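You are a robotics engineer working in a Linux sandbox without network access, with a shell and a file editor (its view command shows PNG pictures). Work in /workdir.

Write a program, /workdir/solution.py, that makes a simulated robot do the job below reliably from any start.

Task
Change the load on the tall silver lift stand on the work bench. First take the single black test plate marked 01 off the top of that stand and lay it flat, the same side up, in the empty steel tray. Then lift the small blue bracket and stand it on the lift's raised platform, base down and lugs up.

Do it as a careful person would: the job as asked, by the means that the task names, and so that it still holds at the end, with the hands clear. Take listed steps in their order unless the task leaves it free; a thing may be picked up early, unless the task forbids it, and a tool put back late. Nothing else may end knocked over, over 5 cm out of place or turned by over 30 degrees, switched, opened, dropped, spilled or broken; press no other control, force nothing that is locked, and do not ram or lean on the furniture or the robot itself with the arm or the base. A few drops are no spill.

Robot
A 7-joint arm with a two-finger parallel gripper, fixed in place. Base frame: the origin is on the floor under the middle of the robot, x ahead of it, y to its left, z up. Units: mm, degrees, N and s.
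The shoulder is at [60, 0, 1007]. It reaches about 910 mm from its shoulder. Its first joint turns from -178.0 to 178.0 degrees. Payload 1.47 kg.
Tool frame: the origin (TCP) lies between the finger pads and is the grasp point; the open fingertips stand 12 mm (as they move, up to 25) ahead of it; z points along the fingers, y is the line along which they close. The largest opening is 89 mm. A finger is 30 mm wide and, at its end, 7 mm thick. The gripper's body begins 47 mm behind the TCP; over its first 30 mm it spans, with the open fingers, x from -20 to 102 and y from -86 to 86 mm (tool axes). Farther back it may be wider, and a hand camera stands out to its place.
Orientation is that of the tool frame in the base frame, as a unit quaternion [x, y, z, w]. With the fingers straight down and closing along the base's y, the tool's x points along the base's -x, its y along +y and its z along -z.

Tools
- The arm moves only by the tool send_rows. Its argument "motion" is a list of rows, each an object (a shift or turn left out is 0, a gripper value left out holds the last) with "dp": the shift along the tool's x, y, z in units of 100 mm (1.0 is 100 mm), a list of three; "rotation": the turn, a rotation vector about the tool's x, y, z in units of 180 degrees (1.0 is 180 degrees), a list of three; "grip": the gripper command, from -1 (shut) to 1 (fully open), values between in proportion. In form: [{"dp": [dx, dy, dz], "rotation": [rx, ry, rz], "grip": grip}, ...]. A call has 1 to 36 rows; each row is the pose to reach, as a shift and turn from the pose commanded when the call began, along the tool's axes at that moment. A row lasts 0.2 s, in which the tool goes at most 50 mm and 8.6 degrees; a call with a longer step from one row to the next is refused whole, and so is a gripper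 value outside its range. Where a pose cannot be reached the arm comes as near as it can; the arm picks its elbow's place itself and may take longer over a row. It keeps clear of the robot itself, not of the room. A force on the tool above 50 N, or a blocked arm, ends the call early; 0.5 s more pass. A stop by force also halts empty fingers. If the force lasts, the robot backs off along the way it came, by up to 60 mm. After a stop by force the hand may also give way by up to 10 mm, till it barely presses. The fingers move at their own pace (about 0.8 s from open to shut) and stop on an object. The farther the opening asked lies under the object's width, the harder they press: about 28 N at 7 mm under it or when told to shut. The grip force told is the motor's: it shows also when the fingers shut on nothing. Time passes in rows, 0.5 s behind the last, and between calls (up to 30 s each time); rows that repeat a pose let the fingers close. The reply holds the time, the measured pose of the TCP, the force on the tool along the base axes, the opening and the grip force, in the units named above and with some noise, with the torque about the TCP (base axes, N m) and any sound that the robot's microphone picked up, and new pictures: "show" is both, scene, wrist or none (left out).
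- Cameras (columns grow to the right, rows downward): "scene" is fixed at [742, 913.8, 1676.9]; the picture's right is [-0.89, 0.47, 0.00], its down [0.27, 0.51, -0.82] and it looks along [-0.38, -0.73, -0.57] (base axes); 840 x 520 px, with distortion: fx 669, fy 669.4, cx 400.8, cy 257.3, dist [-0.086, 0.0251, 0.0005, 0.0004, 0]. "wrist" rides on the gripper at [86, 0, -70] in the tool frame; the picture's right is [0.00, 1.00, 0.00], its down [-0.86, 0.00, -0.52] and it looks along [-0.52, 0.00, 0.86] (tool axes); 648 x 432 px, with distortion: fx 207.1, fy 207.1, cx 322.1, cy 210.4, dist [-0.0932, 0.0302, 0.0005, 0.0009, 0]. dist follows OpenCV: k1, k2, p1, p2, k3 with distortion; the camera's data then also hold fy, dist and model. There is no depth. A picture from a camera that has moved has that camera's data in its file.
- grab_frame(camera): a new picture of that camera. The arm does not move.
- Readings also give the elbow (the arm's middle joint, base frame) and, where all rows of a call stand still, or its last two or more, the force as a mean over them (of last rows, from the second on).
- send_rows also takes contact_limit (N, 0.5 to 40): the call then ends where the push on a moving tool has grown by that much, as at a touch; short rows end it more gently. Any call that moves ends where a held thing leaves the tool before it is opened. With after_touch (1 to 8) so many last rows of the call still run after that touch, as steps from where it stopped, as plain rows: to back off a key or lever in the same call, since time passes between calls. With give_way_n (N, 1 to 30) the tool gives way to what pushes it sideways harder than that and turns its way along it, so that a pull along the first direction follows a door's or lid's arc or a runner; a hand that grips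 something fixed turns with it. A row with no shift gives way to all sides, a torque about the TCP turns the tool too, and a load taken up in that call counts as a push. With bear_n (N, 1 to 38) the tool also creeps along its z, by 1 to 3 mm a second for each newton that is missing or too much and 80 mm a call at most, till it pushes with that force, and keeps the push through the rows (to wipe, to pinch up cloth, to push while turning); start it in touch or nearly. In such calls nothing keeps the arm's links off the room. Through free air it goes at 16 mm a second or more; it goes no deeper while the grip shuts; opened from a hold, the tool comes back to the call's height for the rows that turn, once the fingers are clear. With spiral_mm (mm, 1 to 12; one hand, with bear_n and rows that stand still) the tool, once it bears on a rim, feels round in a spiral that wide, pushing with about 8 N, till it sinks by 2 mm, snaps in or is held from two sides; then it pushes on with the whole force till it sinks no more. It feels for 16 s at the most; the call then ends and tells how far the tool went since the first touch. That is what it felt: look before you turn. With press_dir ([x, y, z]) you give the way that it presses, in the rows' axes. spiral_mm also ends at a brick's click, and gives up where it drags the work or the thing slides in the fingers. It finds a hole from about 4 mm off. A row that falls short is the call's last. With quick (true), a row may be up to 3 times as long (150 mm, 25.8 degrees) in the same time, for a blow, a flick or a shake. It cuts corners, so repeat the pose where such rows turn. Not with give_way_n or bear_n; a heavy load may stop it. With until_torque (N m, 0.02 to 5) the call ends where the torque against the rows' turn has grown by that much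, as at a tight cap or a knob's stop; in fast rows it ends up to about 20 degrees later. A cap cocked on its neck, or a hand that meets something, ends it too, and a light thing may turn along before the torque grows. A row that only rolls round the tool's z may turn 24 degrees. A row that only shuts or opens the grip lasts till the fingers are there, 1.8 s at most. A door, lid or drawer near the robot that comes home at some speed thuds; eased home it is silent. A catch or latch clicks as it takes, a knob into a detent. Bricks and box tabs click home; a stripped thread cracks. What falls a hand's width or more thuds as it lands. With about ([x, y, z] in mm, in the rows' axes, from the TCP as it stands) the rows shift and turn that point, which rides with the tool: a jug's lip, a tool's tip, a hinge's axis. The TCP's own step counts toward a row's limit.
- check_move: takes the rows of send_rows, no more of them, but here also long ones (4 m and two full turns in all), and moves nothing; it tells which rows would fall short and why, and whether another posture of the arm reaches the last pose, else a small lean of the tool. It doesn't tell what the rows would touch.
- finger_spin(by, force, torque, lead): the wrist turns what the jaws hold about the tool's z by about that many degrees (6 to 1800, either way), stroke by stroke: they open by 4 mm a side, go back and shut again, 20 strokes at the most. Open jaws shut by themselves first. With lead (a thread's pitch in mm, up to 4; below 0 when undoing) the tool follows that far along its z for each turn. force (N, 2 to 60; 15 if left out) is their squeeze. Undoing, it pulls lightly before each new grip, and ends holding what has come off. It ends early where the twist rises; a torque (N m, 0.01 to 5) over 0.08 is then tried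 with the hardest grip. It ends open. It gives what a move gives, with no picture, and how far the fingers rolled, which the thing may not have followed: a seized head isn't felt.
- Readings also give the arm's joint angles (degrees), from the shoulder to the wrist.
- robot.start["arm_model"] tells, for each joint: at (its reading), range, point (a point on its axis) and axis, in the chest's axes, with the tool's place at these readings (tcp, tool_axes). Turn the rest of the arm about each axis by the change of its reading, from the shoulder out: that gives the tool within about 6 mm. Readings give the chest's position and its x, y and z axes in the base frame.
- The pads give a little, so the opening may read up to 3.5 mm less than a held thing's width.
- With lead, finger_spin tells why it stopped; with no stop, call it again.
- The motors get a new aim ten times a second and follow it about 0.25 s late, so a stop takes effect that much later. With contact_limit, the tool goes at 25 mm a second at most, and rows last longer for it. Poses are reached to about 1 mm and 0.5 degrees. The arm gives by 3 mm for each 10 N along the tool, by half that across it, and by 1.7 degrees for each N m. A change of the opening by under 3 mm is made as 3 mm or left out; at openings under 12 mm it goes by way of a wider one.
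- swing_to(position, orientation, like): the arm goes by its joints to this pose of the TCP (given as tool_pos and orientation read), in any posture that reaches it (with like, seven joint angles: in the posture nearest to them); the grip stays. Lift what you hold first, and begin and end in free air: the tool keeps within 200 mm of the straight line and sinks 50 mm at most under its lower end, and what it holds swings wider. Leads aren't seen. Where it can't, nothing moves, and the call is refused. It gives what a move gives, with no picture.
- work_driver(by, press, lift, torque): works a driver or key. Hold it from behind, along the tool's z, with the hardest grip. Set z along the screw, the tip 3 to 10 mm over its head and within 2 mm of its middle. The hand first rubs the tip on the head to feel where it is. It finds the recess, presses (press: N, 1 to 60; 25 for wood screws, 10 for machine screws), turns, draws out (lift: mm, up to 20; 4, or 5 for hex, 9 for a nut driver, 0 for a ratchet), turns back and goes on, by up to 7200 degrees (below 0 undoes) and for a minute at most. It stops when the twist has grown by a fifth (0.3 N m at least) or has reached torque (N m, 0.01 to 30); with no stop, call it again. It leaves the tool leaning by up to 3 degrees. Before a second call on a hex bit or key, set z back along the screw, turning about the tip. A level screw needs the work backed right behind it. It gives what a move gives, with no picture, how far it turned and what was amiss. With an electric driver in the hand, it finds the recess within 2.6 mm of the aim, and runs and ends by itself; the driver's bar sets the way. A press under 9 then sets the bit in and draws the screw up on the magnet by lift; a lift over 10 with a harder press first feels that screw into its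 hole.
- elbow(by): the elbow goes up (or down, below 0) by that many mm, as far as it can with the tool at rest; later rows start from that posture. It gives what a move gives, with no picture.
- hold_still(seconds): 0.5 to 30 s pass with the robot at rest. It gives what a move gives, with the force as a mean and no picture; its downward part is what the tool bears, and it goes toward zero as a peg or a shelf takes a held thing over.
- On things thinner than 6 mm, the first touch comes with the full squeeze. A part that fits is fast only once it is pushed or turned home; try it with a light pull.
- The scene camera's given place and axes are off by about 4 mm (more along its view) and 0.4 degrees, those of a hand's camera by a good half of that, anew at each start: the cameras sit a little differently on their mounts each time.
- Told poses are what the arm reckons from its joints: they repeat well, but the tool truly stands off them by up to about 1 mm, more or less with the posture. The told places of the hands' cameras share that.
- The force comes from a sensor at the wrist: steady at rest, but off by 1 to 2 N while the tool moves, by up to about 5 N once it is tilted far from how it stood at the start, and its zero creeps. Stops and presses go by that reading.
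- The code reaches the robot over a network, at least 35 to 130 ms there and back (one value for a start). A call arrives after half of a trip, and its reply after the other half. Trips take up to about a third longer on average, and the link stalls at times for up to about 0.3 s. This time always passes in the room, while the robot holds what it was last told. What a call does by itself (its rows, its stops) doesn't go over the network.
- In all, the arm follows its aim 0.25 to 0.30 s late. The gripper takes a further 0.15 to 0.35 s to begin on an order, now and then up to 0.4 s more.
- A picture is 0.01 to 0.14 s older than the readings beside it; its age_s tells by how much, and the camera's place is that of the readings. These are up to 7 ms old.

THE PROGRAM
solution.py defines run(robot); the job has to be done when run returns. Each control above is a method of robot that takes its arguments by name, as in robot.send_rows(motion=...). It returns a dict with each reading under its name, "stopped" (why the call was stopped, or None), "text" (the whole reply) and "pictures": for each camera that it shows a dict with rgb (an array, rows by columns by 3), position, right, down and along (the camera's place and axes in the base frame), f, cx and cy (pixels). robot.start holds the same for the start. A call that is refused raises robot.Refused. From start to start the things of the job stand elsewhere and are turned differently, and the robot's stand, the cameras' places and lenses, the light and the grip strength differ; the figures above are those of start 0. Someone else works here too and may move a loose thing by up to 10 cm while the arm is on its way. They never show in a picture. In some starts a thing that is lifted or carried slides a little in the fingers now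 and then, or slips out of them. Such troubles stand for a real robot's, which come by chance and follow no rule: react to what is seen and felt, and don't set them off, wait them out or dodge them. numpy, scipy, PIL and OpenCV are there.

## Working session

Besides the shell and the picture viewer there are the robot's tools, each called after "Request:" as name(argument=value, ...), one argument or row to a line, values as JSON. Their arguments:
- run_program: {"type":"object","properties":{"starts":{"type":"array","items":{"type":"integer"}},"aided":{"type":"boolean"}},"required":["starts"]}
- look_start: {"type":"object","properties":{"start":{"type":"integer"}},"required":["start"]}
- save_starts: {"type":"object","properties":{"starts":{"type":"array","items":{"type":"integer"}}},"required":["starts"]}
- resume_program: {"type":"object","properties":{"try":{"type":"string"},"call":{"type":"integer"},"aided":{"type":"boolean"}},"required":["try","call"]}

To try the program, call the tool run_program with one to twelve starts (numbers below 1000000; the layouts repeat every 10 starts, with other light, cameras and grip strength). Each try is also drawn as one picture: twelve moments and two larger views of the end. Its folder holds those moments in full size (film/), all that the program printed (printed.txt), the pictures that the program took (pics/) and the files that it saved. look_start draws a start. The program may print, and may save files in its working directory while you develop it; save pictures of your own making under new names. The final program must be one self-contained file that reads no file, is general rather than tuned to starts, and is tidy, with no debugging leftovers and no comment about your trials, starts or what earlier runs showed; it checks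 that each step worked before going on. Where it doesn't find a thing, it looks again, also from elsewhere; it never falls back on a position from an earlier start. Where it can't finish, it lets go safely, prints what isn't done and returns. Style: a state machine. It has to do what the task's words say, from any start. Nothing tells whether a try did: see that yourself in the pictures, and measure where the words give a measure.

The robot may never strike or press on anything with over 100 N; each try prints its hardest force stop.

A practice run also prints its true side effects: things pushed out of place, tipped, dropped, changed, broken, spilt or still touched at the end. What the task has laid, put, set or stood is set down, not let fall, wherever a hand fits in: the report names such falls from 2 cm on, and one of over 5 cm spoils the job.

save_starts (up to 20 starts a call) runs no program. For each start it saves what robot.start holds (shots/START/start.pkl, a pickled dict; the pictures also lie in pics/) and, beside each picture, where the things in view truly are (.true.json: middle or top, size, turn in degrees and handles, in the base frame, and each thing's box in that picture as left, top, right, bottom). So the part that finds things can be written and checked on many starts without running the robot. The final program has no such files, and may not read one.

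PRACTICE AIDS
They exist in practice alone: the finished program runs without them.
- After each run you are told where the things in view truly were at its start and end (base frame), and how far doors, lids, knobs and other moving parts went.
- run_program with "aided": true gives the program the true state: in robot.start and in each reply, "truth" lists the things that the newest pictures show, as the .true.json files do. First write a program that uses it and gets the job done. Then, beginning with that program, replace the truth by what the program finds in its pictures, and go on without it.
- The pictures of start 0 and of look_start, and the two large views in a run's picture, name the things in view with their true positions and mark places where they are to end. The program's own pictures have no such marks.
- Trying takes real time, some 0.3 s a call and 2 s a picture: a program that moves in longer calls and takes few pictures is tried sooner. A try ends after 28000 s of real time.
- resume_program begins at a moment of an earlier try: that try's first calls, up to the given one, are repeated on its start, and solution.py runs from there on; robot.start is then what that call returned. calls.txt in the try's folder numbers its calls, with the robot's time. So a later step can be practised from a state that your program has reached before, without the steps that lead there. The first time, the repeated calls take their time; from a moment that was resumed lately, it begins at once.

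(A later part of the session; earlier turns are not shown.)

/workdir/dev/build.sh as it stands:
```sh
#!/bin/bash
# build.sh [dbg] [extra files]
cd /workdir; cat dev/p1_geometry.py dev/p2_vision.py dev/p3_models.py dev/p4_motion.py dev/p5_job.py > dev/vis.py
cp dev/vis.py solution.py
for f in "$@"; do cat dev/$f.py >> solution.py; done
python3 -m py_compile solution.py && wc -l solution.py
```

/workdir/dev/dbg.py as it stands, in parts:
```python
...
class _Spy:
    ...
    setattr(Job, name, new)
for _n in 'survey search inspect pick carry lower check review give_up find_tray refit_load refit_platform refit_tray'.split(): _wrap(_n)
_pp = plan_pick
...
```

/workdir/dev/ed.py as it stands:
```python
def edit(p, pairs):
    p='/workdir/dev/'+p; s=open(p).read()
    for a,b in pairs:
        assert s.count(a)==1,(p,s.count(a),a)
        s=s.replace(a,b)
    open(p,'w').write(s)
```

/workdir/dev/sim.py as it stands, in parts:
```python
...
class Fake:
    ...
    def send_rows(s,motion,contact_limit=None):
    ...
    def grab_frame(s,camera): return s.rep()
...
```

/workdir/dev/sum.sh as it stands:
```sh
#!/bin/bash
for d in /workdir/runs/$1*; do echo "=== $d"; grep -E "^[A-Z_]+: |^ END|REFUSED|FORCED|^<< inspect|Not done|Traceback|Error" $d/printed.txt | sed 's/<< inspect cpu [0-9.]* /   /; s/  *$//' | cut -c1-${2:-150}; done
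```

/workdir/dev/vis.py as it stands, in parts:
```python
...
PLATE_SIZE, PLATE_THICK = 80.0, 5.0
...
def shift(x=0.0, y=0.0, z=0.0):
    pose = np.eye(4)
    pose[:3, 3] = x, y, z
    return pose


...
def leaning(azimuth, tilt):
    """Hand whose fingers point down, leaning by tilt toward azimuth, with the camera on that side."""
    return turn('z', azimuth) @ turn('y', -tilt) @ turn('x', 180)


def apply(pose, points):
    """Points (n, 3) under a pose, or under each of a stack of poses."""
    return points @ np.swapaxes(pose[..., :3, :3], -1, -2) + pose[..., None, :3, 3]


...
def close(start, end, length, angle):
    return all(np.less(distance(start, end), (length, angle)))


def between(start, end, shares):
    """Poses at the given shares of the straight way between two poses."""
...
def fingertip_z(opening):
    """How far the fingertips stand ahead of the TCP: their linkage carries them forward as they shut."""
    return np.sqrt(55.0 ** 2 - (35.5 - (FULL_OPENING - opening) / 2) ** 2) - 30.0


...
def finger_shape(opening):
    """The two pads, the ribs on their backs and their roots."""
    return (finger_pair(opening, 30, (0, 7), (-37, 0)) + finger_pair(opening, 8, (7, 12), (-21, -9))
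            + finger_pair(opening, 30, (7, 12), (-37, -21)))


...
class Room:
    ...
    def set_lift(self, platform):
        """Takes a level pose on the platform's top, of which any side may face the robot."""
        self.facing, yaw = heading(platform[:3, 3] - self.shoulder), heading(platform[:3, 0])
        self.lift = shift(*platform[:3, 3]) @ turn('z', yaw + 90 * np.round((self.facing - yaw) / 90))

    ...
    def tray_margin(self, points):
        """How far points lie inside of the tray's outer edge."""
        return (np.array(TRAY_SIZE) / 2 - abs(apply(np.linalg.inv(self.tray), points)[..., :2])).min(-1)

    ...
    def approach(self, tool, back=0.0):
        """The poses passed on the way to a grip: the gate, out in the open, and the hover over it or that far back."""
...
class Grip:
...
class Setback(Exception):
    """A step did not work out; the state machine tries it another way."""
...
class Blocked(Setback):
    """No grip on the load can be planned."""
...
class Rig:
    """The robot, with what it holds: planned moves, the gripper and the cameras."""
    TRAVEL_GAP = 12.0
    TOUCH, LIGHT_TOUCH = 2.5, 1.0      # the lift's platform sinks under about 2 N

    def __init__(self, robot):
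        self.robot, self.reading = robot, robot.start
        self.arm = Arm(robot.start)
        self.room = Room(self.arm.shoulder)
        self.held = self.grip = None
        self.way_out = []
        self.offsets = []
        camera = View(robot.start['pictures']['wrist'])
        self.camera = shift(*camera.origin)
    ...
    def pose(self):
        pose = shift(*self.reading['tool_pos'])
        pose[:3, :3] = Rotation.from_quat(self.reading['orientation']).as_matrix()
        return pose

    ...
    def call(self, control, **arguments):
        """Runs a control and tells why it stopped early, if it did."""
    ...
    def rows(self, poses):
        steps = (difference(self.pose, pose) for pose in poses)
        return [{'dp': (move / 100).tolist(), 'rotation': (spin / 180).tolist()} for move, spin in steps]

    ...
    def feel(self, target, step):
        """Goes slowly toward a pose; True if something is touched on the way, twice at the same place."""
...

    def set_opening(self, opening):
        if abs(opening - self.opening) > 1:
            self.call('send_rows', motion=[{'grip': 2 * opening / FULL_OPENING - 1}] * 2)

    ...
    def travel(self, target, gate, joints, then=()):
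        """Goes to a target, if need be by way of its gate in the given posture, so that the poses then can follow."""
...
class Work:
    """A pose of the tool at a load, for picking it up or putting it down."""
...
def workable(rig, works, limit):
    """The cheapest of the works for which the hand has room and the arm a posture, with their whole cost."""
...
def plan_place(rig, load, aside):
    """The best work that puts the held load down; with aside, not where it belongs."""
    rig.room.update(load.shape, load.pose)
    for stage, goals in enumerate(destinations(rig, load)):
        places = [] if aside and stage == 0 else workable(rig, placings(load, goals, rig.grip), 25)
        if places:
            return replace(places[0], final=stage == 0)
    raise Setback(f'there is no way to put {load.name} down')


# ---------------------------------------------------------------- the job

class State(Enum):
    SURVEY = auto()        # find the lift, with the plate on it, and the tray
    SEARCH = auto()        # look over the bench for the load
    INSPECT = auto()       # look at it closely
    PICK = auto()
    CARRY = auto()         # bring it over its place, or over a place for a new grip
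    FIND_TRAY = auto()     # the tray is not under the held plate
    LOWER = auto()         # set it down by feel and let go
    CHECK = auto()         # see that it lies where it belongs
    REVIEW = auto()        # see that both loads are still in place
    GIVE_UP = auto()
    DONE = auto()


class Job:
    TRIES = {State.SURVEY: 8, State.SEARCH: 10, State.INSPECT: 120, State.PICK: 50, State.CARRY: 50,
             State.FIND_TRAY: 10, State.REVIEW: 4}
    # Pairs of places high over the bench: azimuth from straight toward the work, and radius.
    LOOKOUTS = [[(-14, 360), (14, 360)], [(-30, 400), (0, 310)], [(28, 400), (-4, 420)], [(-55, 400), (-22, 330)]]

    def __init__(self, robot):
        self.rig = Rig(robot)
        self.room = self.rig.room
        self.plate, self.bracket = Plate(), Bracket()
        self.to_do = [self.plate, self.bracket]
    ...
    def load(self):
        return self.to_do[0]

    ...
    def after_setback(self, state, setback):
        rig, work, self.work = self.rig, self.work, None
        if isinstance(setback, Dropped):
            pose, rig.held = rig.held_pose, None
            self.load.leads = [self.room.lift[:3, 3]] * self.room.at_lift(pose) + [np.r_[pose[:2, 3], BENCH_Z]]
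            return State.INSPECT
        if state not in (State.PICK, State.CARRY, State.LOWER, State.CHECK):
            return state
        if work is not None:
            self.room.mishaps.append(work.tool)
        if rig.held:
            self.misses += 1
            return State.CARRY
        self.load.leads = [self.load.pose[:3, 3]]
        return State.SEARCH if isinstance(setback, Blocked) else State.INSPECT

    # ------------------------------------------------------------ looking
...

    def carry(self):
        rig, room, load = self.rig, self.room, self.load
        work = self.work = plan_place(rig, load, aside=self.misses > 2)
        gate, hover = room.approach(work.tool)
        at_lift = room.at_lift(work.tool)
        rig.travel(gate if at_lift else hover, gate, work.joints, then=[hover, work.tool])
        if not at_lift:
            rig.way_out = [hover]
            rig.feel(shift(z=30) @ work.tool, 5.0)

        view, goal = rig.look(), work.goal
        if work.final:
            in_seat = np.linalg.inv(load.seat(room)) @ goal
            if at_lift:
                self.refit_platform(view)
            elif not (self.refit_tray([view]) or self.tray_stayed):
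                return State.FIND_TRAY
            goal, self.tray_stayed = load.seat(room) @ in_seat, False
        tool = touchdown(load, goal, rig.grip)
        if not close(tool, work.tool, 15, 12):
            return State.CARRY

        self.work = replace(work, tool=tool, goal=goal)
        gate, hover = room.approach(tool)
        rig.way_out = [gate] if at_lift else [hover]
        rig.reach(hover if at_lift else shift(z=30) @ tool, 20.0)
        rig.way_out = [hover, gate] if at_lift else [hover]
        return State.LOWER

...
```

View /workdir/pics/rim.png

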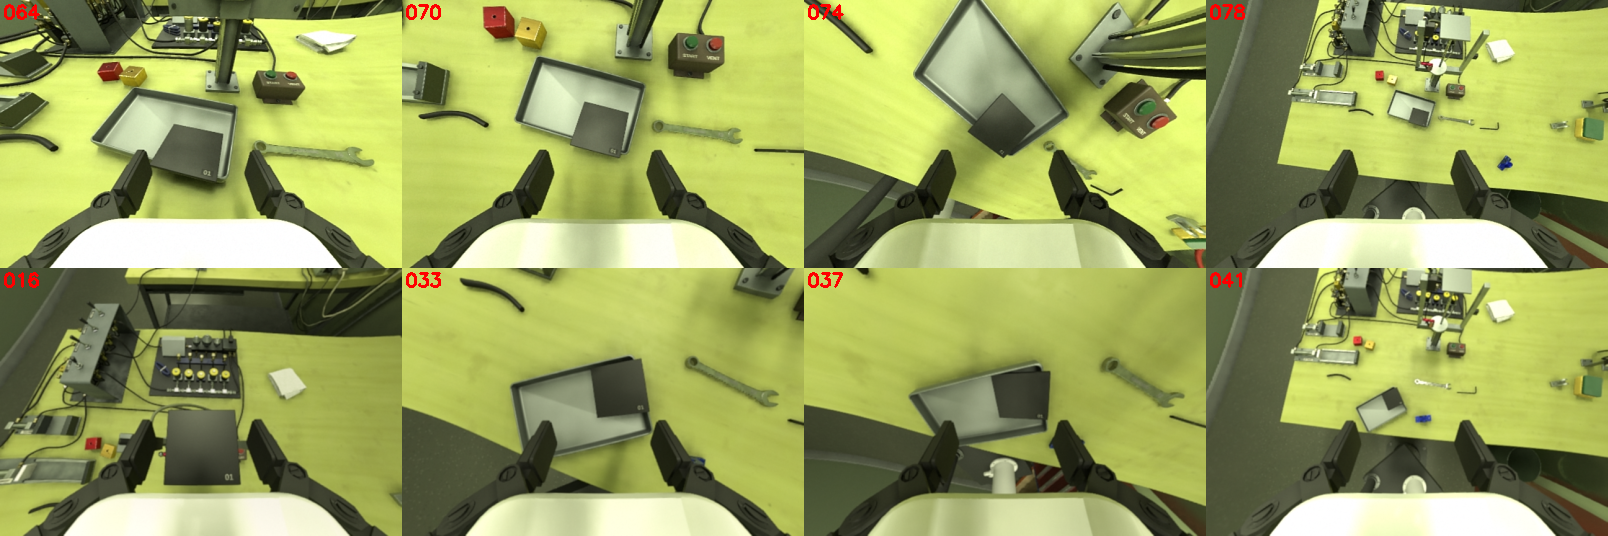

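```bash
cd /workdir/dev && python3 - <<'EOF'
from ed import edit
edit('p4_motion.py', [
('''    def set_opening(self, opening):
''', '''    def draw(self, way):
        """Moves along a level way while bearing down on what the fingertips touch."""
        count = min(36, int(np.linalg.norm(way) / 2) + 1)
        poses = between(self.pose, shift(*way) @ self.pose, np.arange(1, count + 1) / count)
        self.call('send_rows', motion=self.rows(poses), bear_n=self.BEARING, press_dir=(-self.pose[2, :3]).tolist())

    def set_opening(self, opening):
'''),
('''    TOUCH, LIGHT_TOUCH = 2.5, 1.0      # the lift's platform sinks under about 2 N
''', '''    TOUCH, LIGHT_TOUCH = 2.5, 1.0      # the lift's platform sinks under about 2 N
    BEARING = 5.0
'''),
('''    raise Setback(f'there is no way to put {load.name} down')
''', '''    raise Setback(f'there is no way to put {load.name} down')


def plan_slide(rig, plate):
    """The best work that sets the shut fingertips on the middle of the plate."""
    works = []
    for azimuth, tilt in itertools.product(range(0, 360, 45), (10, 30)):
        hand = leaning(azimuth, tilt)
        tool = shift(*plate.pose[:3, 3] + (0, 0, PLATE_THICK / 2)) @ hand @ shift(15, 0, -fingertip_z(0))
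        works.append(Work(tool, Grip(np.linalg.inv(plate.pose) @ tool, 0, 0, 0), tilt / 30))
    for work in workable(rig, works, 1):
        return work
    raise Blocked(f'there is no way to touch {plate.name}')
'''),
])
edit('p5_job.py', [
('''    PICK = auto()
''', '''    PICK = auto()
    SLIDE = auto()         # the plate lies too near the tray's rim to be gripped
'''),
('''        if state not in (State.PICK, State.CARRY, State.LOWER, State.CHECK):''',
 '''        if state not in (State.PICK, State.SLIDE, State.CARRY, State.LOWER, State.CHECK):'''),
('''        return State.SEARCH if isinstance(setback, Blocked) else State.INSPECT
''', '''        if not isinstance(setback, Blocked):
            return State.INSPECT
        in_tray = self.load is self.plate and self.room.tray_margin(self.plate.pose[None, :3, 3])[0] > 0
        return State.SLIDE if in_tray and state is State.PICK else State.SEARCH
'''),
('''    def carry(self):
''', '''    def slide(self):
        """Draws the plate to the middle of the tray with the fingertips."""
        rig, plate = self.rig, self.plate
        work = self.work = plan_slide(rig, plate)
        way = (self.room.tray - plate.pose)[:3, 3] * (1, 1, 0)
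        gate, hover = self.room.approach(work.tool)
        rig.travel(hover, gate, work.joints, then=[work.tool, shift(*way) @ work.tool])
        rig.set_opening(0)
        rig.way_out = [hover]
        if not rig.feel(shift(z=-8) @ work.tool, 3.0) or not close(rig.pose, work.tool, 10, 3):
            raise Setback(f'the fingertips did not come down on {plate.name}')
        rig.way_out = [shift(*way) @ hover]
        rig.draw(way)
        plate.leads, self.work = [plate.pose[:3, 3] + way], None
        return State.INSPECT

    def carry(self):
'''),
('''State.PICK: 50, State.CARRY: 50,
             State.FIND_TRAY: 10,''', '''State.PICK: 50, State.SLIDE: 10,
             State.CARRY: 50, State.FIND_TRAY: 10,'''),
])
EOF
cd .. && sed -i "s/'survey search inspect pick carry/'survey search inspect pick slide carry/" dev/dbg.py && dev/build.sh && python3 - <<'EOF'
import sys; sys.path.insert(0,'/workdir/dev')
import vis as V, numpy as np
for tilt in (10,30):
    tool=V.leaning(0,tilt)@V.shift(15,0,-V.fingertip_z(0))
    p=V.apply(tool,np.vstack(V.finger_shape(0))); print(tilt,p[np.argsort(p[:,2])[:4]].round(1))
EOF
cat > dev/x_resume.py <<'EOF'


# resumes with what the earlier try knew
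def run(robot):
    import glob
    d = _pk.load(open(sorted(glob.glob(RESUME_FROM + '/v_*.pkl'))[-1], 'rb'))
    start0 = _pk.load(open(f'/workdir/shots/{RESUME_LAYOUT}/start.pkl', 'rb'))
    first = robot.start
    robot.start = {**start0, **first, 'pictures': {**start0['pictures'], 'wrist': robot.grab_frame(camera='wrist')['pictures']['wrist']}}
    job = LAST['job'] = Job(_Spy(robot))
    job.room.set_lift(d['lift']); job.room.tray = d['tray']; job.plate.handled = True; job.plate.pose = d['plate']
    job.survey = lambda: State.SEARCH
    try: job.run()
    finally: print('\n' * 60, 'END', {k.name: v for k, v in job.tries.items() if v}, 'todo', [l.name for l in job.to_do], ' ' * 3000)
EOF
grep -n "grab_frame" runs/028_start74/calls.txt | sed -n 8,16p;  grep -n "grab_frame" runs/028_start78/calls.txt | sed -n 4,9p
```

```text
1638 solution.py
10 [[ 0.  0.  0.]
 [ 0.  7.  0.]
 [ 0. -7.  0.]
 [ 0.  0.  0.]]
30 [[ 0.  7. -0.]
 [ 0.  0.  0.]
 [ 0. -7.  0.]
 [ 0.  0.  0.]]
33:33 56.7 s grab_frame
46:46 77.0 s grab_frame
52:52 86.5 s grab_frame
57:57 93.0 s grab_frame
60:60 96.2 s grab_frame
63:63 102.5 s grab_frame
66:66 104.9 s grab_frame
67:67 106.9 s grab_frame
70:70 112.5 s grab_frame
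13:13 25.6 s grab_frame
27:27 47.9 s grab_frame
30:30 50.4 s grab_frame
33:33 56.5 s grab_frame
36:36 58.8 s grab_frame
37:37 60.7 s grab_frame
```

```bash
cd /workdir && cat > dev/mkresume.py <<'EOF'
import sys, glob, pickle, subprocess, numpy as np
run, L = sys.argv[1], sys.argv[2]
d = pickle.load(open(sorted(glob.glob(f'/workdir/runs/{run}/v_*.pkl'))[int(sys.argv[3]) if len(sys.argv) > 3 else -1], 'rb')); st = pickle.load(open(f'/workdir/shots/{L}/start.pkl', 'rb'))
subprocess.run(['/workdir/dev/build.sh', 'dbg'])
open('/workdir/solution.py', 'a').write(f'''

def run(robot):
    first = robot.send_rows(motion=[{{}}], show='both')
    start = {{'arm_model': {st['arm_model']!r}, **robot.start, **first}}
    spy = _Spy(robot); spy.start = start
    job = LAST['job'] = Job(spy)
    job.room.set_lift(np.array({d['lift'].tolist()})); job.room.tray = np.array({d['tray'].tolist()}); job.plate.handled = True; job.plate.pose = np.array({d['plate'].tolist()})
    job.bracket.leads = []
    job.survey = lambda: State.SEARCH
    try: job.run()
    finally: print('\\n' * 60, 'END', {{k.name: v for k, v in job.tries.items() if v}}, 'todo', [l.name for l in job.to_do], ' ' * 3000)
''')
EOF
python3 dev/mkresume.py 028_start74 4
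```

```text
1709 solution.py
```

Request:
resume_program(
  try="028_start74",
  call=60,
  aided=true,
)

```text
start 74: the program ran to its end; ended at 353 s after 166 calls; force stops 0; side effects: none; picture: runs/029_start74/film.png
truly, at the start (base frame, mm): black test plate middle [561.0, 478.0, 1216.0], turned -43.0 degrees; parts tray top [406.0, 450.0, 903.0], turned 123.0 degrees; small blue bracket middle [573.0, -15.0, 919.0], turned 7.0 degrees; lift platen top top [561.0, 478.0, 1213.0], turned -45.0 degrees
truly, at the end (base frame, mm): black test plate middle [405.0, 449.0, 906.0], turned -58.0 degrees; parts tray top [405.0, 450.0, 903.0], turned 123.0 degrees; small blue bracket middle [562.0, 479.0, 1232.0], turned 44.0 degrees; lift platen top top [561.0, 478.0, 1213.0], turned -45.0 degrees; lift platen middle [561.0, 478.0, 1181.0], slid to 99.5 (shut 0.0, open 100.0)
truly, parts that move: lift platen slides from 0 (shut) to 100 (open) mm: 100 at the start, 99.5 to 100 on the way, 99.5 at the end; air start button slides from 0 (shut) to 3 (open) mm: -0 at the start, -0 to -0 on the way, -0 at the end; air vent button slides from 0 (shut) to 3 (open) mm: -0 at the start, -0 to -0 on the way, -0 at the end; lift lever turns from -25 (shut) to 25 (open) degrees: 25 at the start, 25 to 25 on the way, 25 at the end
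```

```bash
cd /workdir && grep -v '^\s*$' runs/029_start74/printed.txt | cut -c1-200 | awk '/>> slide/,/>> pick/' | head -120; dev/sum.sh 029 | cut -c1-160; python3 dev/mkresume.py 028_start78 8
```

```text
=== /workdir/runs/029_start74
   the test plate [403.  393.9 915.8] yaw 34.4 slope 13.6 TRUE [404.0, 394.0, 917.0] -56.0 tilt 15 [904.0, 930.0]
PICK: the test plate left the fingers
   the test plate [404.1 396.5 916.6] yaw 34.1 slope 15.1 TRUE [405.0, 396.0, 917.0] -56.0 tilt 15 [904.0, 929.0]
   the test plate [404.5 448.8 905.5] yaw 32.5 slope 0.0 TRUE [405.0, 449.0, 906.0] -58.0 tilt 0 [904.0, 909.0]
   the blue bracket [573.2 -14.2 900. ] yaw 6.6 slope 0.0 TRUE [573.0, -15.0, 919.0] 7.0 tilt 0 [900.0, 938.0]
PICK: the blue bracket is not where it was
   the blue bracket [476.   15.4 898.5] yaw 2.4 slope 5.8 TRUE [478.0, 11.0, 919.0] 9.0 tilt 0 [900.0, 938.0]
   the blue bracket [477.6  11.1 900. ] yaw 9.1 slope 0.0 TRUE [478.0, 11.0, 919.0] 9.0 tilt 0 [900.0, 938.0]
CARRY: the blue bracket left the fingers
   the blue bracket [491.4 259.1 900. ] yaw 45.8 slope 0.0 TRUE [491.0, 259.0, 919.0] 46.0 tilt 0 [900.0, 938.0]
   the blue bracket [491. 259. 900.] yaw 45.9 slope 0.0 TRUE [491.0, 259.0, 919.0] 46.0 tilt 0 [900.0, 938.0]
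PICK: the blue bracket left the fingers
   the blue bracket [473.2 256.5 900. ] yaw 40.5 slope 0.0 TRUE [474.0, 256.0, 919.0] 41.0 tilt 0 [900.0, 938.0]
 END {'SURVEY': 1, 'SEARCH': 2, 'INSPECT': 9, 'PICK': 6, 'CARRY': 3, 'LOWER': 2, 'CHECK': 2, 'REVIEW': 1} todo []
1709 solution.py
```

Request:
resume_program(
  try="028_start78",
  call=36,
  aided=true,
)

```text
start 78: the program ran to its end; ended at 279 s after 134 calls; force stops 0; side effects: plate was dropped, not set down; picture: runs/030_start78/film.png
truly, at the start (base frame, mm): black test plate middle [597.0, 514.0, 1216.0], turned -43.0 degrees; parts tray top [204.0, 421.0, 903.0], turned 170.0 degrees; small blue bracket middle [321.0, 270.0, 919.0], turned -34.0 degrees; lift platen top top [597.0, 514.0, 1213.0], turned -45.0 degrees
truly, at the end (base frame, mm): black test plate middle [249.0, 423.0, 906.0], turned -5.0 degrees; parts tray top [208.0, 421.0, 903.0], turned 170.0 degrees; small blue bracket middle [597.0, 515.0, 1232.0], turned -135.0 degrees; lift platen top top [597.0, 514.0, 1213.0], turned -45.0 degrees; lift platen middle [597.0, 514.0, 1181.0], slid to 99.4 (shut 0.0, open 100.0)
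truly, parts that move: lift platen slides from 0 (shut) to 100 (open) mm: 100 at the start, 99.4 to 100 on the way, 99.4 at the end; lift lever turns from -25 (shut) to 25 (open) degrees: 25 at the start, 25 to 25 on the way, 25 at the end; pusher slides from 0 (shut) to 112 (open) mm: 0 at the start, 0 to 0 on the way, 0 at the end; air vent button slides from 0 (shut) to 3 (open) mm: -0 at the start, -0 to -0 on the way, -0 at the end; air start button slides from 0 (shut) to 3 (open) mm: -0 at the start, -0 to -0 on the way, -0 at the end
```

```bash
cd /workdir; ls runs | tail -4; dev/sum.sh 030 | cut -c1-170; grep -v '^\s*$' runs/030_start78/printed.txt | cut -c1-200 | awk '/>> slide/,/>> pick/' | head -100
```

```text
028_start81
028_start86
029_start74
030_start78
=== /workdir/runs/030_start78
   the test plate [268.8 424.  914.6] yaw 74.9 slope 14.3 TRUE [271.0, 424.0, 917.0] -16.0 tilt 14 [904.0, 929.0]
PICK: there is no way to grip the test plate
SLIDE: the fingertips did not come down on the test plate
   the test plate [247.7 423.3 905.5] yaw 84.2 slope 0.0 TRUE [249.0, 423.0, 906.0] -6.0 tilt 0 [904.0, 909.0]
CHECK: the plate is not seen face up in the tray
   the test plate [247.9 423.7 905.5] yaw 85.0 slope 0.0 TRUE [249.0, 423.0, 906.0] -5.0 tilt 0 [904.0, 909.0]
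   the test plate [247.9 423.7 905.5] yaw 85.0 slope 0.0 TRUE [249.0, 423.0, 906.0] -5.0 tilt 0 [904.0, 909.0]
   the blue bracket [319.3 270.8 900. ] yaw 147.0 slope 0.0 TRUE [321.0, 270.0, 919.0] -34.0 tilt 0 [900.0, 938.0]
   the blue bracket [320.6 269.8 900. ] yaw 146.9 slope 0.0 TRUE [323.0, 269.0, 919.0] -33.0 tilt 0 [900.0, 938.0]
   the blue bracket [320.6 270.3 900. ] yaw 147.3 slope 0.0 TRUE [323.0, 270.0, 919.0] -33.0 tilt 0 [900.0, 938.0]
 END {'SURVEY': 1, 'SEARCH': 2, 'INSPECT': 7, 'PICK': 5, 'SLIDE': 1, 'CARRY': 1, 'LOWER': 4, 'CHECK': 2, 'REVIEW': 1} todo []
>> slide
    send_ n=5 t=76.4 p=[275.4, 431.7, 1008.8] F=[-0.1, 0.4, -0.4] w=88.8 J=[29, -7, 34, 119, 1, 57, 18] L=99.7 
    send_ n=2 t=78.7 p=[275.2, 431.7, 1008.7] F=[0.0, 0.2, -0.2] w=0.0 J=[29, -7, 34, 119, 1, 57, 18] L=99.7 
    send_ n=25 t=84.3 p=[275.8, 430.9, 934.8] F=[0.0, 0.2, 0.0] w=0.0 J=[29, -2, 36, 127, -3, 45, 21] L=99.7 
<< slide cpu 0.1 the test plate [268.8 424.  914.6] yaw 74.9 slope 14.3 TRUE [249.0, 423.0, 906.0] -6.0 tilt 0 [904.0, 909.0]
SLIDE: the fingertips did not come down on the test plate
>> inspect
    send_ n=5 t=86.1 p=[276.5, 431.5, 1010.1] F=[0.0, 0.1, 0.1] w=0.0 J=[29, -7, 34, 119, 1, 57, 18] L=99.7 
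    send_ n=7 t=88.2 p=[250.0, 384.3, 1017.2] F=[0.1, 0.3, -0.4] w=0.0 J=[45, -33, 20, 152, 23, 26, -17] L=99.7 
    send_ n=2 t=90.2 p=[250.3, 384.4, 1017.1] F=[-0.1, 0.2, -0.1] w=88.8 J=[45, -33, 19, 152, 24, 26, -18] L=99.7 
    view 005 
    send_ n=7 t=92.8 p=[280.2, 444.3, 1024.5] F=[-0.1, 0.1, -0.2] w=88.8 J=[35, 4, 29, 104, -2, 73, 1] L=99.7 
    view 006 
      fit refit_tray yellow support 0.99 seen 0.88 moved [2.8 0.1]
   tray [206.1 420.4 900. ] yaw 170.4 slope 0.0  TRUE [208.0, 421.0, 903.0] 170.0 tilt None None lift [ 594.8  514.4 1212.3] yaw 47.4 slope 0.0
      fit <genexpr> colour support 0.95 seen 1.00 moved [0.2 0.1]
      fit <genexpr> colour support 0.95 seen 1.00 moved [0. 0.]
<< inspect cpu 1.3 the test plate [247.7 423.3 905.5] yaw 84.2 slope 0.0 TRUE [249.0, 423.0, 906.0] -6.0 tilt 0 [904.0, 909.0]
>> pick
```

```bash
cd /workdir && grep -v '^\s*$' runs/030_start78/printed.txt | cut -c1-190 | awk '/SLIDE: the/,/blue bracket/' | sed -n 12,110p; dev/sum.sh 028 | cut -c1-150 | awk '/start74/{s=1} /start75/{s=0} /start78/{s=1} /start79/{s=0} /start81/{s=1} /start86/{s=0} !s'
```

```text
      fit <genexpr> colour support 0.95 seen 1.00 moved [0. 0.]
<< inspect cpu 1.3 the test plate [247.7 423.3 905.5] yaw 84.2 slope 0.0 TRUE [249.0, 423.0, 906.0] -6.0 tilt 0 [904.0, 909.0]
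>> pick
   PLAN pick az 84 tilt 0 width 80.0 at [18.   0.  13.3] cost 5.30 J [ 64.   1.   3.  94.  -0.  85. -17.]
    send_ n=5 t=95.9 p=[248.7, 441.7, 983.8] F=[-0.2, 0.2, -0.1] w=88.8 J=[36, 2, 31, 112, -1, 66, -16] L=99.7 
    send_ n=2 t=97.4 p=[248.7, 441.8, 983.9] F=[0.0, 0.2, -0.1] w=86.1 J=[36, 2, 31, 112, -1, 66, -16] L=99.7 
    send_ n=1 t=98.2 p=[250.0, 441.8, 983.7] F=[-0.1, 0.2, -0.2] w=86.1 J=[36, 2, 31, 112, -1, 66, -16] L=99.7 
    view 007 
      fit refit_load colour support 0.96 seen 1.00 moved [0.3 0.1]
<< refit_load cpu 0.1 the test plate [247.8 423.1 905.5] yaw 84.3 slope 0.0 TRUE [249.0, 423.0, 906.0] -6.0 tilt 0 [904.0, 909.0]
    send_ n=7 t=100.6 p=[249.6, 440.7, 957.8] F=[-0.1, 0.2, -0.3] w=86.1 J=[36, 3, 31, 116, -2, 62, -16] L=99.7 
    send_ n=20 t=105.2 p=[249.3, 441.0, 918.9] F=[0.0, 0.1, 0.0] w=86.1 J=[36, 5, 31, 120, -4, 55, -15] L=99.7 
    send_ n=2 t=107.1 p=[249.4, 441.4, 919.6] F=[-0.4, 0.3, 2.2] w=80.0 J=[36, 5, 31, 120, -4, 56, -15] L=99.7 
    send_ n=5 t=108.8 p=[249.2, 440.7, 930.8] F=[0.0, 0.1, -0.5] w=80.0 J=[36, 4, 31, 119, -3, 57, -16] L=99.7 
<< pick cpu 0.4 the test plate [247.8 423.1 905.5] yaw 84.3 slope 0.0 TRUE [249.0, 423.0, 917.0] -5.0 tilt 0 [915.0, 920.0]
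>> lower
    send_ n=1 t=109.6 p=[249.1, 441.6, 928.3] F=[0.0, 0.3, -0.5] w=80.0 J=[36, 5, 31, 119, -3, 57, -15] L=99.7 
    send_ n=17 t=112.6 p=[249.6, 441.9, 919.4] F=[0.1, 0.5, 0.2] w=80.0 J=[36, 6, 31, 120, -4, 56, -15] L=99.7 stopped in row 12: the force on the tool changed b
    send_ n=1 t=113.5 p=[249.6, 441.7, 922.5] F=[0.0, 0.2, -0.7] w=80.0 J=[36, 5, 31, 119, -3, 56, -15] L=99.7 
    send_ n=11 t=115.3 p=[249.7, 441.5, 919.7] F=[0.1, 0.1, 0.1] w=80.0 J=[36, 6, 31, 120, -4, 56, -15] L=99.7 stopped in row 6: the force on the tool changed by
    send_ n=2 t=116.8 p=[249.7, 441.5, 919.7] F=[0.1, 0.1, 0.0] w=86.1 J=[36, 6, 31, 120, -4, 56, -15] L=99.7 
<< lower cpu 0.0 the test plate [247.8 423.1 905.5] yaw 84.3 slope 0.0 TRUE [249.0, 423.0, 906.0] -5.0 tilt 0 [904.0, 909.0]
>> check
    send_ n=13 t=120.0 p=[249.8, 440.9, 983.6] F=[0.0, 0.2, -0.1] w=86.1 J=[36, 1, 31, 113, -1, 66, -17] L=99.7 
    view 008 
      fit check colour support 0.97 seen 1.00 moved [0.5 0.8]
      fit refit_tray yellow support 0.78 seen 0.90 moved [0.4 0. ]
   tray [206.1 420.4 900. ] yaw 170.4 slope 0.0  TRUE [208.0, 421.0, 903.0] 170.0 tilt None None lift [ 594.8  514.4 1212.3] yaw 47.4 slope 0.0
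<< check cpu 0.4 the test plate [247.6 423.5 905.5] yaw 85.1 slope 0.0 TRUE [249.0, 423.0, 906.0] -5.0 tilt 0 [904.0, 909.0]
CHECK: the plate is not seen face up in the tray
>> inspect
    send_ n=8 t=122.9 p=[230.0, 383.3, 1010.1] F=[0.1, 0.3, 0.1] w=86.1 J=[43, -36, 24, 153, 29, 28, -21] L=99.7 
    send_ n=2 t=124.5 p=[230.0, 383.3, 1010.1] F=[-0.1, 0.3, -0.2] w=88.8 J=[43, -36, 24, 153, 29, 28, -21] L=99.7 
    view 009 
    send_ n=7 t=127.0 p=[257.4, 444.6, 1015.2] F=[0.0, 0.0, 0.0] w=88.8 J=[30, 2, 36, 108, -1, 71, 1] L=99.7 
    view 010 
      fit refit_tray yellow support 0.98 seen 0.89 moved [0.5 0. ]
   tray [206.6 420.5 900. ] yaw 170.4 slope 0.0  TRUE [208.0, 421.0, 903.0] 170.0 tilt None None lift [ 594.8  514.4 1212.3] yaw 47.4 slope 0.0
      fit <genexpr> colour support 0.95 seen 1.00 moved [0.2 0.2]
      fit <genexpr> colour support 0.96 seen 1.00 moved [0. 0.]
<< inspect cpu 1.3 the test plate [247.9 423.7 905.5] yaw 85.0 slope 0.0 TRUE [249.0, 423.0, 906.0] -5.0 tilt 0 [904.0, 909.0]
>> inspect
<< inspect cpu 0.0 the test plate [247.9 423.7 905.5] yaw 85.0 slope 0.0 TRUE [249.0, 423.0, 906.0] -5.0 tilt 0 [904.0, 909.0]
>> search
    send_ n=17 t=132.0 p=[283.7, 216.4, 1371.3] F=[0.2, 0.6, -0.4] w=88.8 J=[24, -42, 6, 98, 12, 84, -10] L=99.7 
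    view 011 
    send_ n=9 t=134.8 p=[448.6, 95.5, 1369.7] F=[-0.2, 0.0, 0.2] w=88.8 J=[19, -27, -8, 91, 9, 78, -17] L=99.7 
    view 012 
      fit refit_tray yellow support 1.00 seen 0.83 moved [2.3 0. ]
   tray [206.  422.7 900. ] yaw 170.5 slope 0.0  TRUE [208.0, 421.0, 903.0] 170.0 tilt None None lift [ 594.8  514.4 1212.3] yaw 47.4 slope 0.0
>> inspect
    send_ n=16 t=139.2 p=[316.5, 267.6, 1027.8] F=[-0.1, 0.1, 0.2] w=88.8 J=[28, -34, 16, 141, 12, 58, -10] L=99.7 
    view 013 
    send_ n=13 t=142.8 p=[313.7, 295.1, 1027.3] F=[0.0, 0.2, 0.0] w=88.8 J=[38, -18, 10, 125, 3, 73, -60] L=99.7 
    view 014 
      fit refit_tray yellow support 0.96 seen 1.00 moved [1.9 0.2]
   tray [205.5 420.9 900. ] yaw 170.3 slope 0.0  TRUE [208.0, 421.0, 903.0] 170.0 tilt None None lift [ 594.8  514.4 1212.3] yaw 47.4 slope 0.0
      match_bracket 0.79 [319.3 270.8 900. ] yaw 147.0 slope 0.0
<< inspect cpu 1.2 the blue bracket [319.3 270.8 900. ] yaw 147.0 slope 0.0 TRUE [321.0, 270.0, 919.0] -34.0 tilt 0 [900.0, 938.0]
=== /workdir/runs/028_start70
FORCED DROP the test plate row 4 of 8 at [ 513.7  426.3 1265.2]
PICK: the test plate left the fingers
   the test plate [521.8 434.  902.5] yaw 46.1 slope 0.0 TRUE [523.0, 433.0, 902.0] -44.0 tilt 0 [900.0, 905.0]
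   the blue bracket [533.3  88.6 900. ] yaw -11.4 slope 0.0 TRUE [533.0, 88.0, 919.0] 169.0 tilt 0 [900.0, 938.0]
CARRY: the blue bracket left the fingers
   the blue bracket [532.5 115.7 900. ] yaw 0.4 slope 0.0 TRUE [533.0, 115.0, 919.0] -180.0 tilt 0 [900.0, 938.0]
FORCED DROP the blue bracket row 2 of 17 at [ 519.8  176.1 1053. ]
CARRY: the blue bracket left the fingers
   the blue bracket [525.2 283.  930.6] yaw 38.1 slope 134.5 TRUE [515.0, 274.0, 918.0] -144.0 tilt 135 [879.0, 956.0]
   the blue bracket [524.9 282.4 930.6] yaw 36.5 slope 134.5 TRUE [515.0, 274.0, 918.0] -144.0 tilt 135 [879.0, 956.0]
   the blue bracket [462.8 185.9 930.6] yaw -28.3 slope 134.5 TRUE [451.0, 191.0, 918.0] 152.0 tilt 135 [879.0, 956.0]
CARRY: the blue bracket left the fingers
   the blue bracket [504.7 185.3 900. ] yaw 120.2 slope 0.0 TRUE [505.0, 185.0, 919.0] -60.0 tilt 0 [900.0, 938.0]
 END {'SURVEY': 1, 'INSPECT': 7, 'PICK': 7, 'CARRY': 6, 'LOWER': 3, 'CHECK': 2, 'REVIEW': 1} todo []
=== /workdir/runs/028_start71
FORCED DROP the test plate row 5 of 8 at [ 474.   314.4 1264.7]
PICK: the test plate left the fingers
   the test plate [476.7 323.1 907.3] yaw 51.0 slope 6.4 TRUE [476.0, 323.0, 908.0] -39.0 tilt 6 [900.0, 916.0]
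   the blue bracket [332.7 133.2 900. ] yaw 26.2 slope 0.0 TRUE [332.0, 133.0, 919.0] 26.0 tilt 0 [900.0, 938.0]
FORCED DROP the blue bracket row 1 of 5 at [ 328.2  130.6 1090.3]
CARRY: the blue bracket left the fingers
   the blue bracket [342.1 145.8 900. ] yaw 25.8 slope 0.0 TRUE [342.0, 146.0, 919.0] 26.0 tilt 0 [900.0, 938.0]
    REFUSED swing_to it found no way there; nothing moved
 END {'SURVEY': 1, 'INSPECT': 3, 'PICK': 4, 'CARRY': 3, 'LOWER': 2, 'CHECK': 2, 'REVIEW': 1} todo []
=== /workdir/runs/028_start72
FORCED DROP the test plate row 1 of 8 at [ 481.   395.3 1259.1]
PICK: the test plate left the fingers
   the test plate [ 508.9  428.5 1215.9] yaw 45.7 slope 0.0 TRUE [510.0, 428.0, 1216.0] -44.0 tilt 0 [1213.0, 1218.0]
   the blue bracket [407.2  91.1 900. ] yaw 141.1 slope 0.0 TRUE [407.0, 91.0, 919.0] 141.0 tilt 0 [900.0, 938.0]
FORCED DROP the blue bracket row 13 of 17 at [ 435.3  344.7 1285.9]
CARRY: the blue bracket left the fingers
   the blue bracket [477.3 326.4 900. ] yaw 69.9 slope 0.0 TRUE [477.0, 326.0, 919.0] -110.0 tilt 0 [900.0, 938.0]
 END {'SURVEY': 1, 'INSPECT': 3, 'PICK': 4, 'CARRY': 3, 'LOWER': 2, 'CHECK': 2, 'REVIEW': 1} todo []
=== /workdir/runs/028_start73
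FORCED DROP the test plate row 0 of 8 at [ 462.3  447.5 1256.1]
PICK: the test plate left the fingers
   the test plate [ 478.3  464.8 1215.7] yaw 47.3 slope 0.0 TRUE [478.0, 465.0, 1216.0] -43.0 tilt 0 [1213.0, 1218.0]
   the blue bracket [394.1 180.5 900. ] yaw 41.8 slope 0.0 TRUE [394.0, 180.0, 919.0] 42.0 tilt 0 [900.0, 938.0]
FORCED DROP the blue bracket row 4 of 10 at [ 468.8  455.1 1280. ]
CARRY: the blue bracket left the fingers
   the blue bracket [393.8 180.2 900. ] yaw 42.0 slope 0.0 TRUE [418.0, 386.0, 919.0] 60.0 tilt 0 [900.0, 938.0]
INSPECT: the blue bracket is not there
   the blue bracket [416.8 385.  900. ] yaw 59.8 slope 0.0 TRUE [418.0, 386.0, 919.0] 60.0 tilt 0 [900.0, 938.0]
   the blue bracket [417.3 386.1 900. ] yaw 59.7 slope 0.0 TRUE [418.0, 386.0, 919.0] 60.0 tilt 0 [900.0, 938.0]
 END {'SURVEY': 1, 'INSPECT': 5, 'PICK': 4, 'CARRY': 3, 'LOWER': 2, 'CHECK': 2, 'REVIEW': 1} todo []
=== /workdir/runs/028_start75
FORCED DROP the test plate row 13 of 18 at [337.4 378.9 998. ]
CARRY: the test plate left the fingers
   the test plate [343.1 379.9 905.5] yaw 40.1 slope 0.0 TRUE [343.0, 380.0, 906.0] 40.0 tilt 0 [904.0, 909.0]
   the blue bracket [532.1  77.4 900. ] yaw 163.3 slope 0.0 TRUE [532.0, 77.0, 919.0] -17.0 tilt 0 [900.0, 938.0]
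PICK: the blue bracket left the fingers
   the blue bracket [532.5  74.4 900. ] yaw 159.8 slope 0.0 TRUE [533.0, 74.0, 919.0] -20.0 tilt 0 [900.0, 938.0]
PICK: the blue bracket left the fingers
   the blue bracket [529.   73.9 900. ] yaw 159.3 slope 0.0 TRUE [529.0, 74.0, 919.0] -21.0 tilt 0 [900.0, 938.0]
FORCED DROP the blue bracket row 1 of 17 at [ 515.5  116.5 1033.3]
CARRY: the blue bracket left the fingers
   the blue bracket [517.2  94.3 900. ] yaw 166.7 slope 0.0 TRUE [517.0, 94.0, 919.0] -13.0 tilt 0 [900.0, 938.0]
 END {'SURVEY': 1, 'INSPECT': 5, 'PICK': 6, 'CARRY': 3, 'LOWER': 2, 'CHECK': 2, 'REVIEW': 1} todo []
=== /workdir/runs/028_start76
FORCED DROP the test plate row 14 of 18 at [180.9 374.8 989.9]
CARRY: the test plate left the fingers
   the test plate [193.2 373.3 905.5] yaw 41.9 slope 0.0 TRUE [193.0, 374.0, 906.0] 42.0 tilt 0 [904.0, 909.0]
PICK: the test plate left the fingers
   the test plate [191.4 372.8 905.5] yaw -47.4 slope 0.0 TRUE [192.0, 373.0, 906.0] 42.0 tilt 0 [904.0, 909.0]
PICK: the test plate left the fingers
   the test plate [191.3 373.3 905.5] yaw 42.6 slope 0.0 TRUE [191.0, 374.0, 906.0] 42.0 tilt 0 [904.0, 909.0]
   the blue bracket [245.3 233.5 900. ] yaw 40.4 slope 0.0 TRUE [245.0, 234.0, 919.0] -140.0 tilt 0 [900.0, 938.0]
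PICK: the blue bracket is not where it was
   the blue bracket [293.  266.4 900. ] yaw 40.0 slope 0.0 TRUE [293.0, 266.0, 919.0] -140.0 tilt 0 [900.0, 938.0]
   the blue bracket [292.7 266.3 900. ] yaw 39.9 slope 0.0 TRUE [293.0, 266.0, 919.0] -140.0 tilt 0 [900.0, 938.0]
PICK: the blue bracket left the fingers
   the blue bracket [292.4 264.9 900. ] yaw 41.4 slope 0.0 TRUE [293.0, 265.0, 919.0] -139.0 tilt 0 [900.0, 938.0]
   the blue bracket [384.6 301.5 900. ] yaw 43.0 slope 0.0 TRUE [385.0, 301.0, 919.0] -138.0 tilt 0 [900.0, 938.0]
FORCED DROP the blue bracket row 6 of 12 at [ 428.1  340.4 1244.9]
CARRY: the blue bracket left the fingers
   the blue bracket [406.4 362.9 900. ] yaw 77.7 slope 0.0 TRUE [407.0, 363.0, 919.0] -104.0 tilt 0 [900.0, 938.0]
   the blue bracket [406.6 363.5 900. ] yaw 76.4 slope 0.0 TRUE [407.0, 364.0, 919.0] -104.0 tilt 0 [900.0, 938.0]
PICK: the blue bracket left the fingers
   the blue bracket [398.4 378.7 900. ] yaw 78.3 slope 0.0 TRUE [398.0, 379.0, 919.0] -102.0 tilt 0 [900.0, 938.0]
 END {'SURVEY': 1, 'INSPECT': 11, 'PICK': 11, 'CARRY': 4, 'LOWER': 4, 'CHECK': 2, 'REVIEW': 1} todo []
=== /workdir/runs/028_start77
FORCED DROP the test plate row 9 of 20 at [ 329.1  306.4 1084.2]
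CARRY: the test plate left the fingers
   the test plate [326.6 310.3 915.5] yaw 24.5 slope 11.3 TRUE [327.0, 311.0, 917.0] 25.0 tilt 11 [904.0, 930.0]
CHECK: the plate is not seen face up in the tray
   the test plate [287.8 265.8 905.5] yaw 52.7 slope 0.0 TRUE [289.0, 266.0, 906.0] 143.0 tilt 0 [904.0, 909.0]
   the blue bracket [472.2 -51.9 900. ] yaw 118.9 slope 0.0 TRUE [472.0, -52.0, 919.0] -61.0 tilt 0 [900.0, 938.0]
PICK: the blue bracket left the fingers
   the blue bracket [476.1 -54.9 900. ] yaw 118.9 slope 0.0 TRUE [475.0, -55.0, 919.0] -61.0 tilt 0 [900.0, 938.0]
FORCED DROP the blue bracket row 18 of 22 at [ 463.6    6.4 1034.5]
CARRY: the blue bracket left the fingers
   the blue bracket [473.3 -30.7 900. ] yaw 121.6 slope 0.0 TRUE [473.0, -31.0, 919.0] -58.0 tilt 0 [900.0, 938.0]
CARRY: the blue bracket left the fingers
   the blue bracket [501.4  84.3 914. ] yaw 129.7 slope 90.0 TRUE [516.0, 96.0, 914.0] -50.0 tilt 90 [900.0, 928.0]
   the blue bracket [501.2  84.8 914. ] yaw 129.7 slope 90.0 TRUE [516.0, 96.0, 914.0] -50.0 tilt 90 [900.0, 928.0]
CARRY: the blue bracket left the fingers
   the blue bracket [437.7 200.1 900. ] yaw 130.3 slope 0.0 TRUE [438.0, 200.0, 919.0] -50.0 tilt 0 [900.0, 938.0]
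   the blue bracket [437.8 200.3 900. ] yaw 130.2 slope 0.0 TRUE [438.0, 200.0, 919.0] -50.0 tilt 0 [900.0, 938.0]
 END {'SURVEY': 1, 'INSPECT': 9, 'PICK': 7, 'CARRY': 7, 'FIND_TRAY': 1, 'LOWER': 2, 'CHECK': 2, 'REVIEW': 1} todo []
=== /workdir/runs/028_start79
FORCED DROP the test plate row 1 of 13 at [ 438.6  324.5 1204.1]
CARRY: the test plate left the fingers
   the test plate [484.4 332.8 905.1] yaw 38.2 slope 7.7 TRUE [483.0, 332.0, 907.0] -52.0 tilt 7 [900.0, 915.0]
   the blue bracket [354.  36. 900.] yaw 123.0 slope 0.0 TRUE [354.0, 35.0, 919.0] -57.0 tilt 0 [900.0, 938.0]
FORCED DROP the blue bracket row 0 of 10 at [ 488.7  331.8 1284.9]
CARRY: the blue bracket left the fingers
   the blue bracket [523.6 374.6 900. ] yaw 135.7 slope 0.0 TRUE [523.0, 374.0, 919.0] -44.0 tilt 0 [900.0, 938.0]
   the blue bracket [523.5 374.2 900. ] yaw 135.8 slope 0.0 TRUE [523.0, 374.0, 919.0] -44.0 tilt 0 [900.0, 938.0]
 END {'SURVEY': 1, 'INSPECT': 4, 'PICK': 4, 'CARRY': 4, 'LOWER': 2, 'CHECK': 2, 'REVIEW': 1} todo []
=== /workdir/runs/028_start86
FORCED DROP the test plate row 14 of 18 at [180.6 377.7 989.8]
CARRY: the test plate left the fingers
   the test plate [187.1 378.9 905.5] yaw 43.7 slope 0.0 TRUE [187.0, 379.0, 906.0] 43.0 tilt 0 [904.0, 909.0]
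   the blue bracket [244.9 234.  900. ] yaw 40.1 slope 0.0 TRUE [245.0, 234.0, 919.0] -140.0 tilt 0 [900.0, 938.0]
FORCED DROP the blue bracket row 0 of 5 at [ 239.   229.8 1064.1]
CARRY: the blue bracket left the fingers
   the blue bracket [224.9 237.6 900. ] yaw 55.0 slope 0.0 TRUE [225.0, 237.0, 919.0] -125.0 tilt 0 [900.0, 938.0]
 END {'SURVEY': 1, 'INSPECT': 3, 'PICK': 4, 'CARRY': 3, 'LOWER': 2, 'CHECK': 2, 'REVIEW': 1} todo []
```

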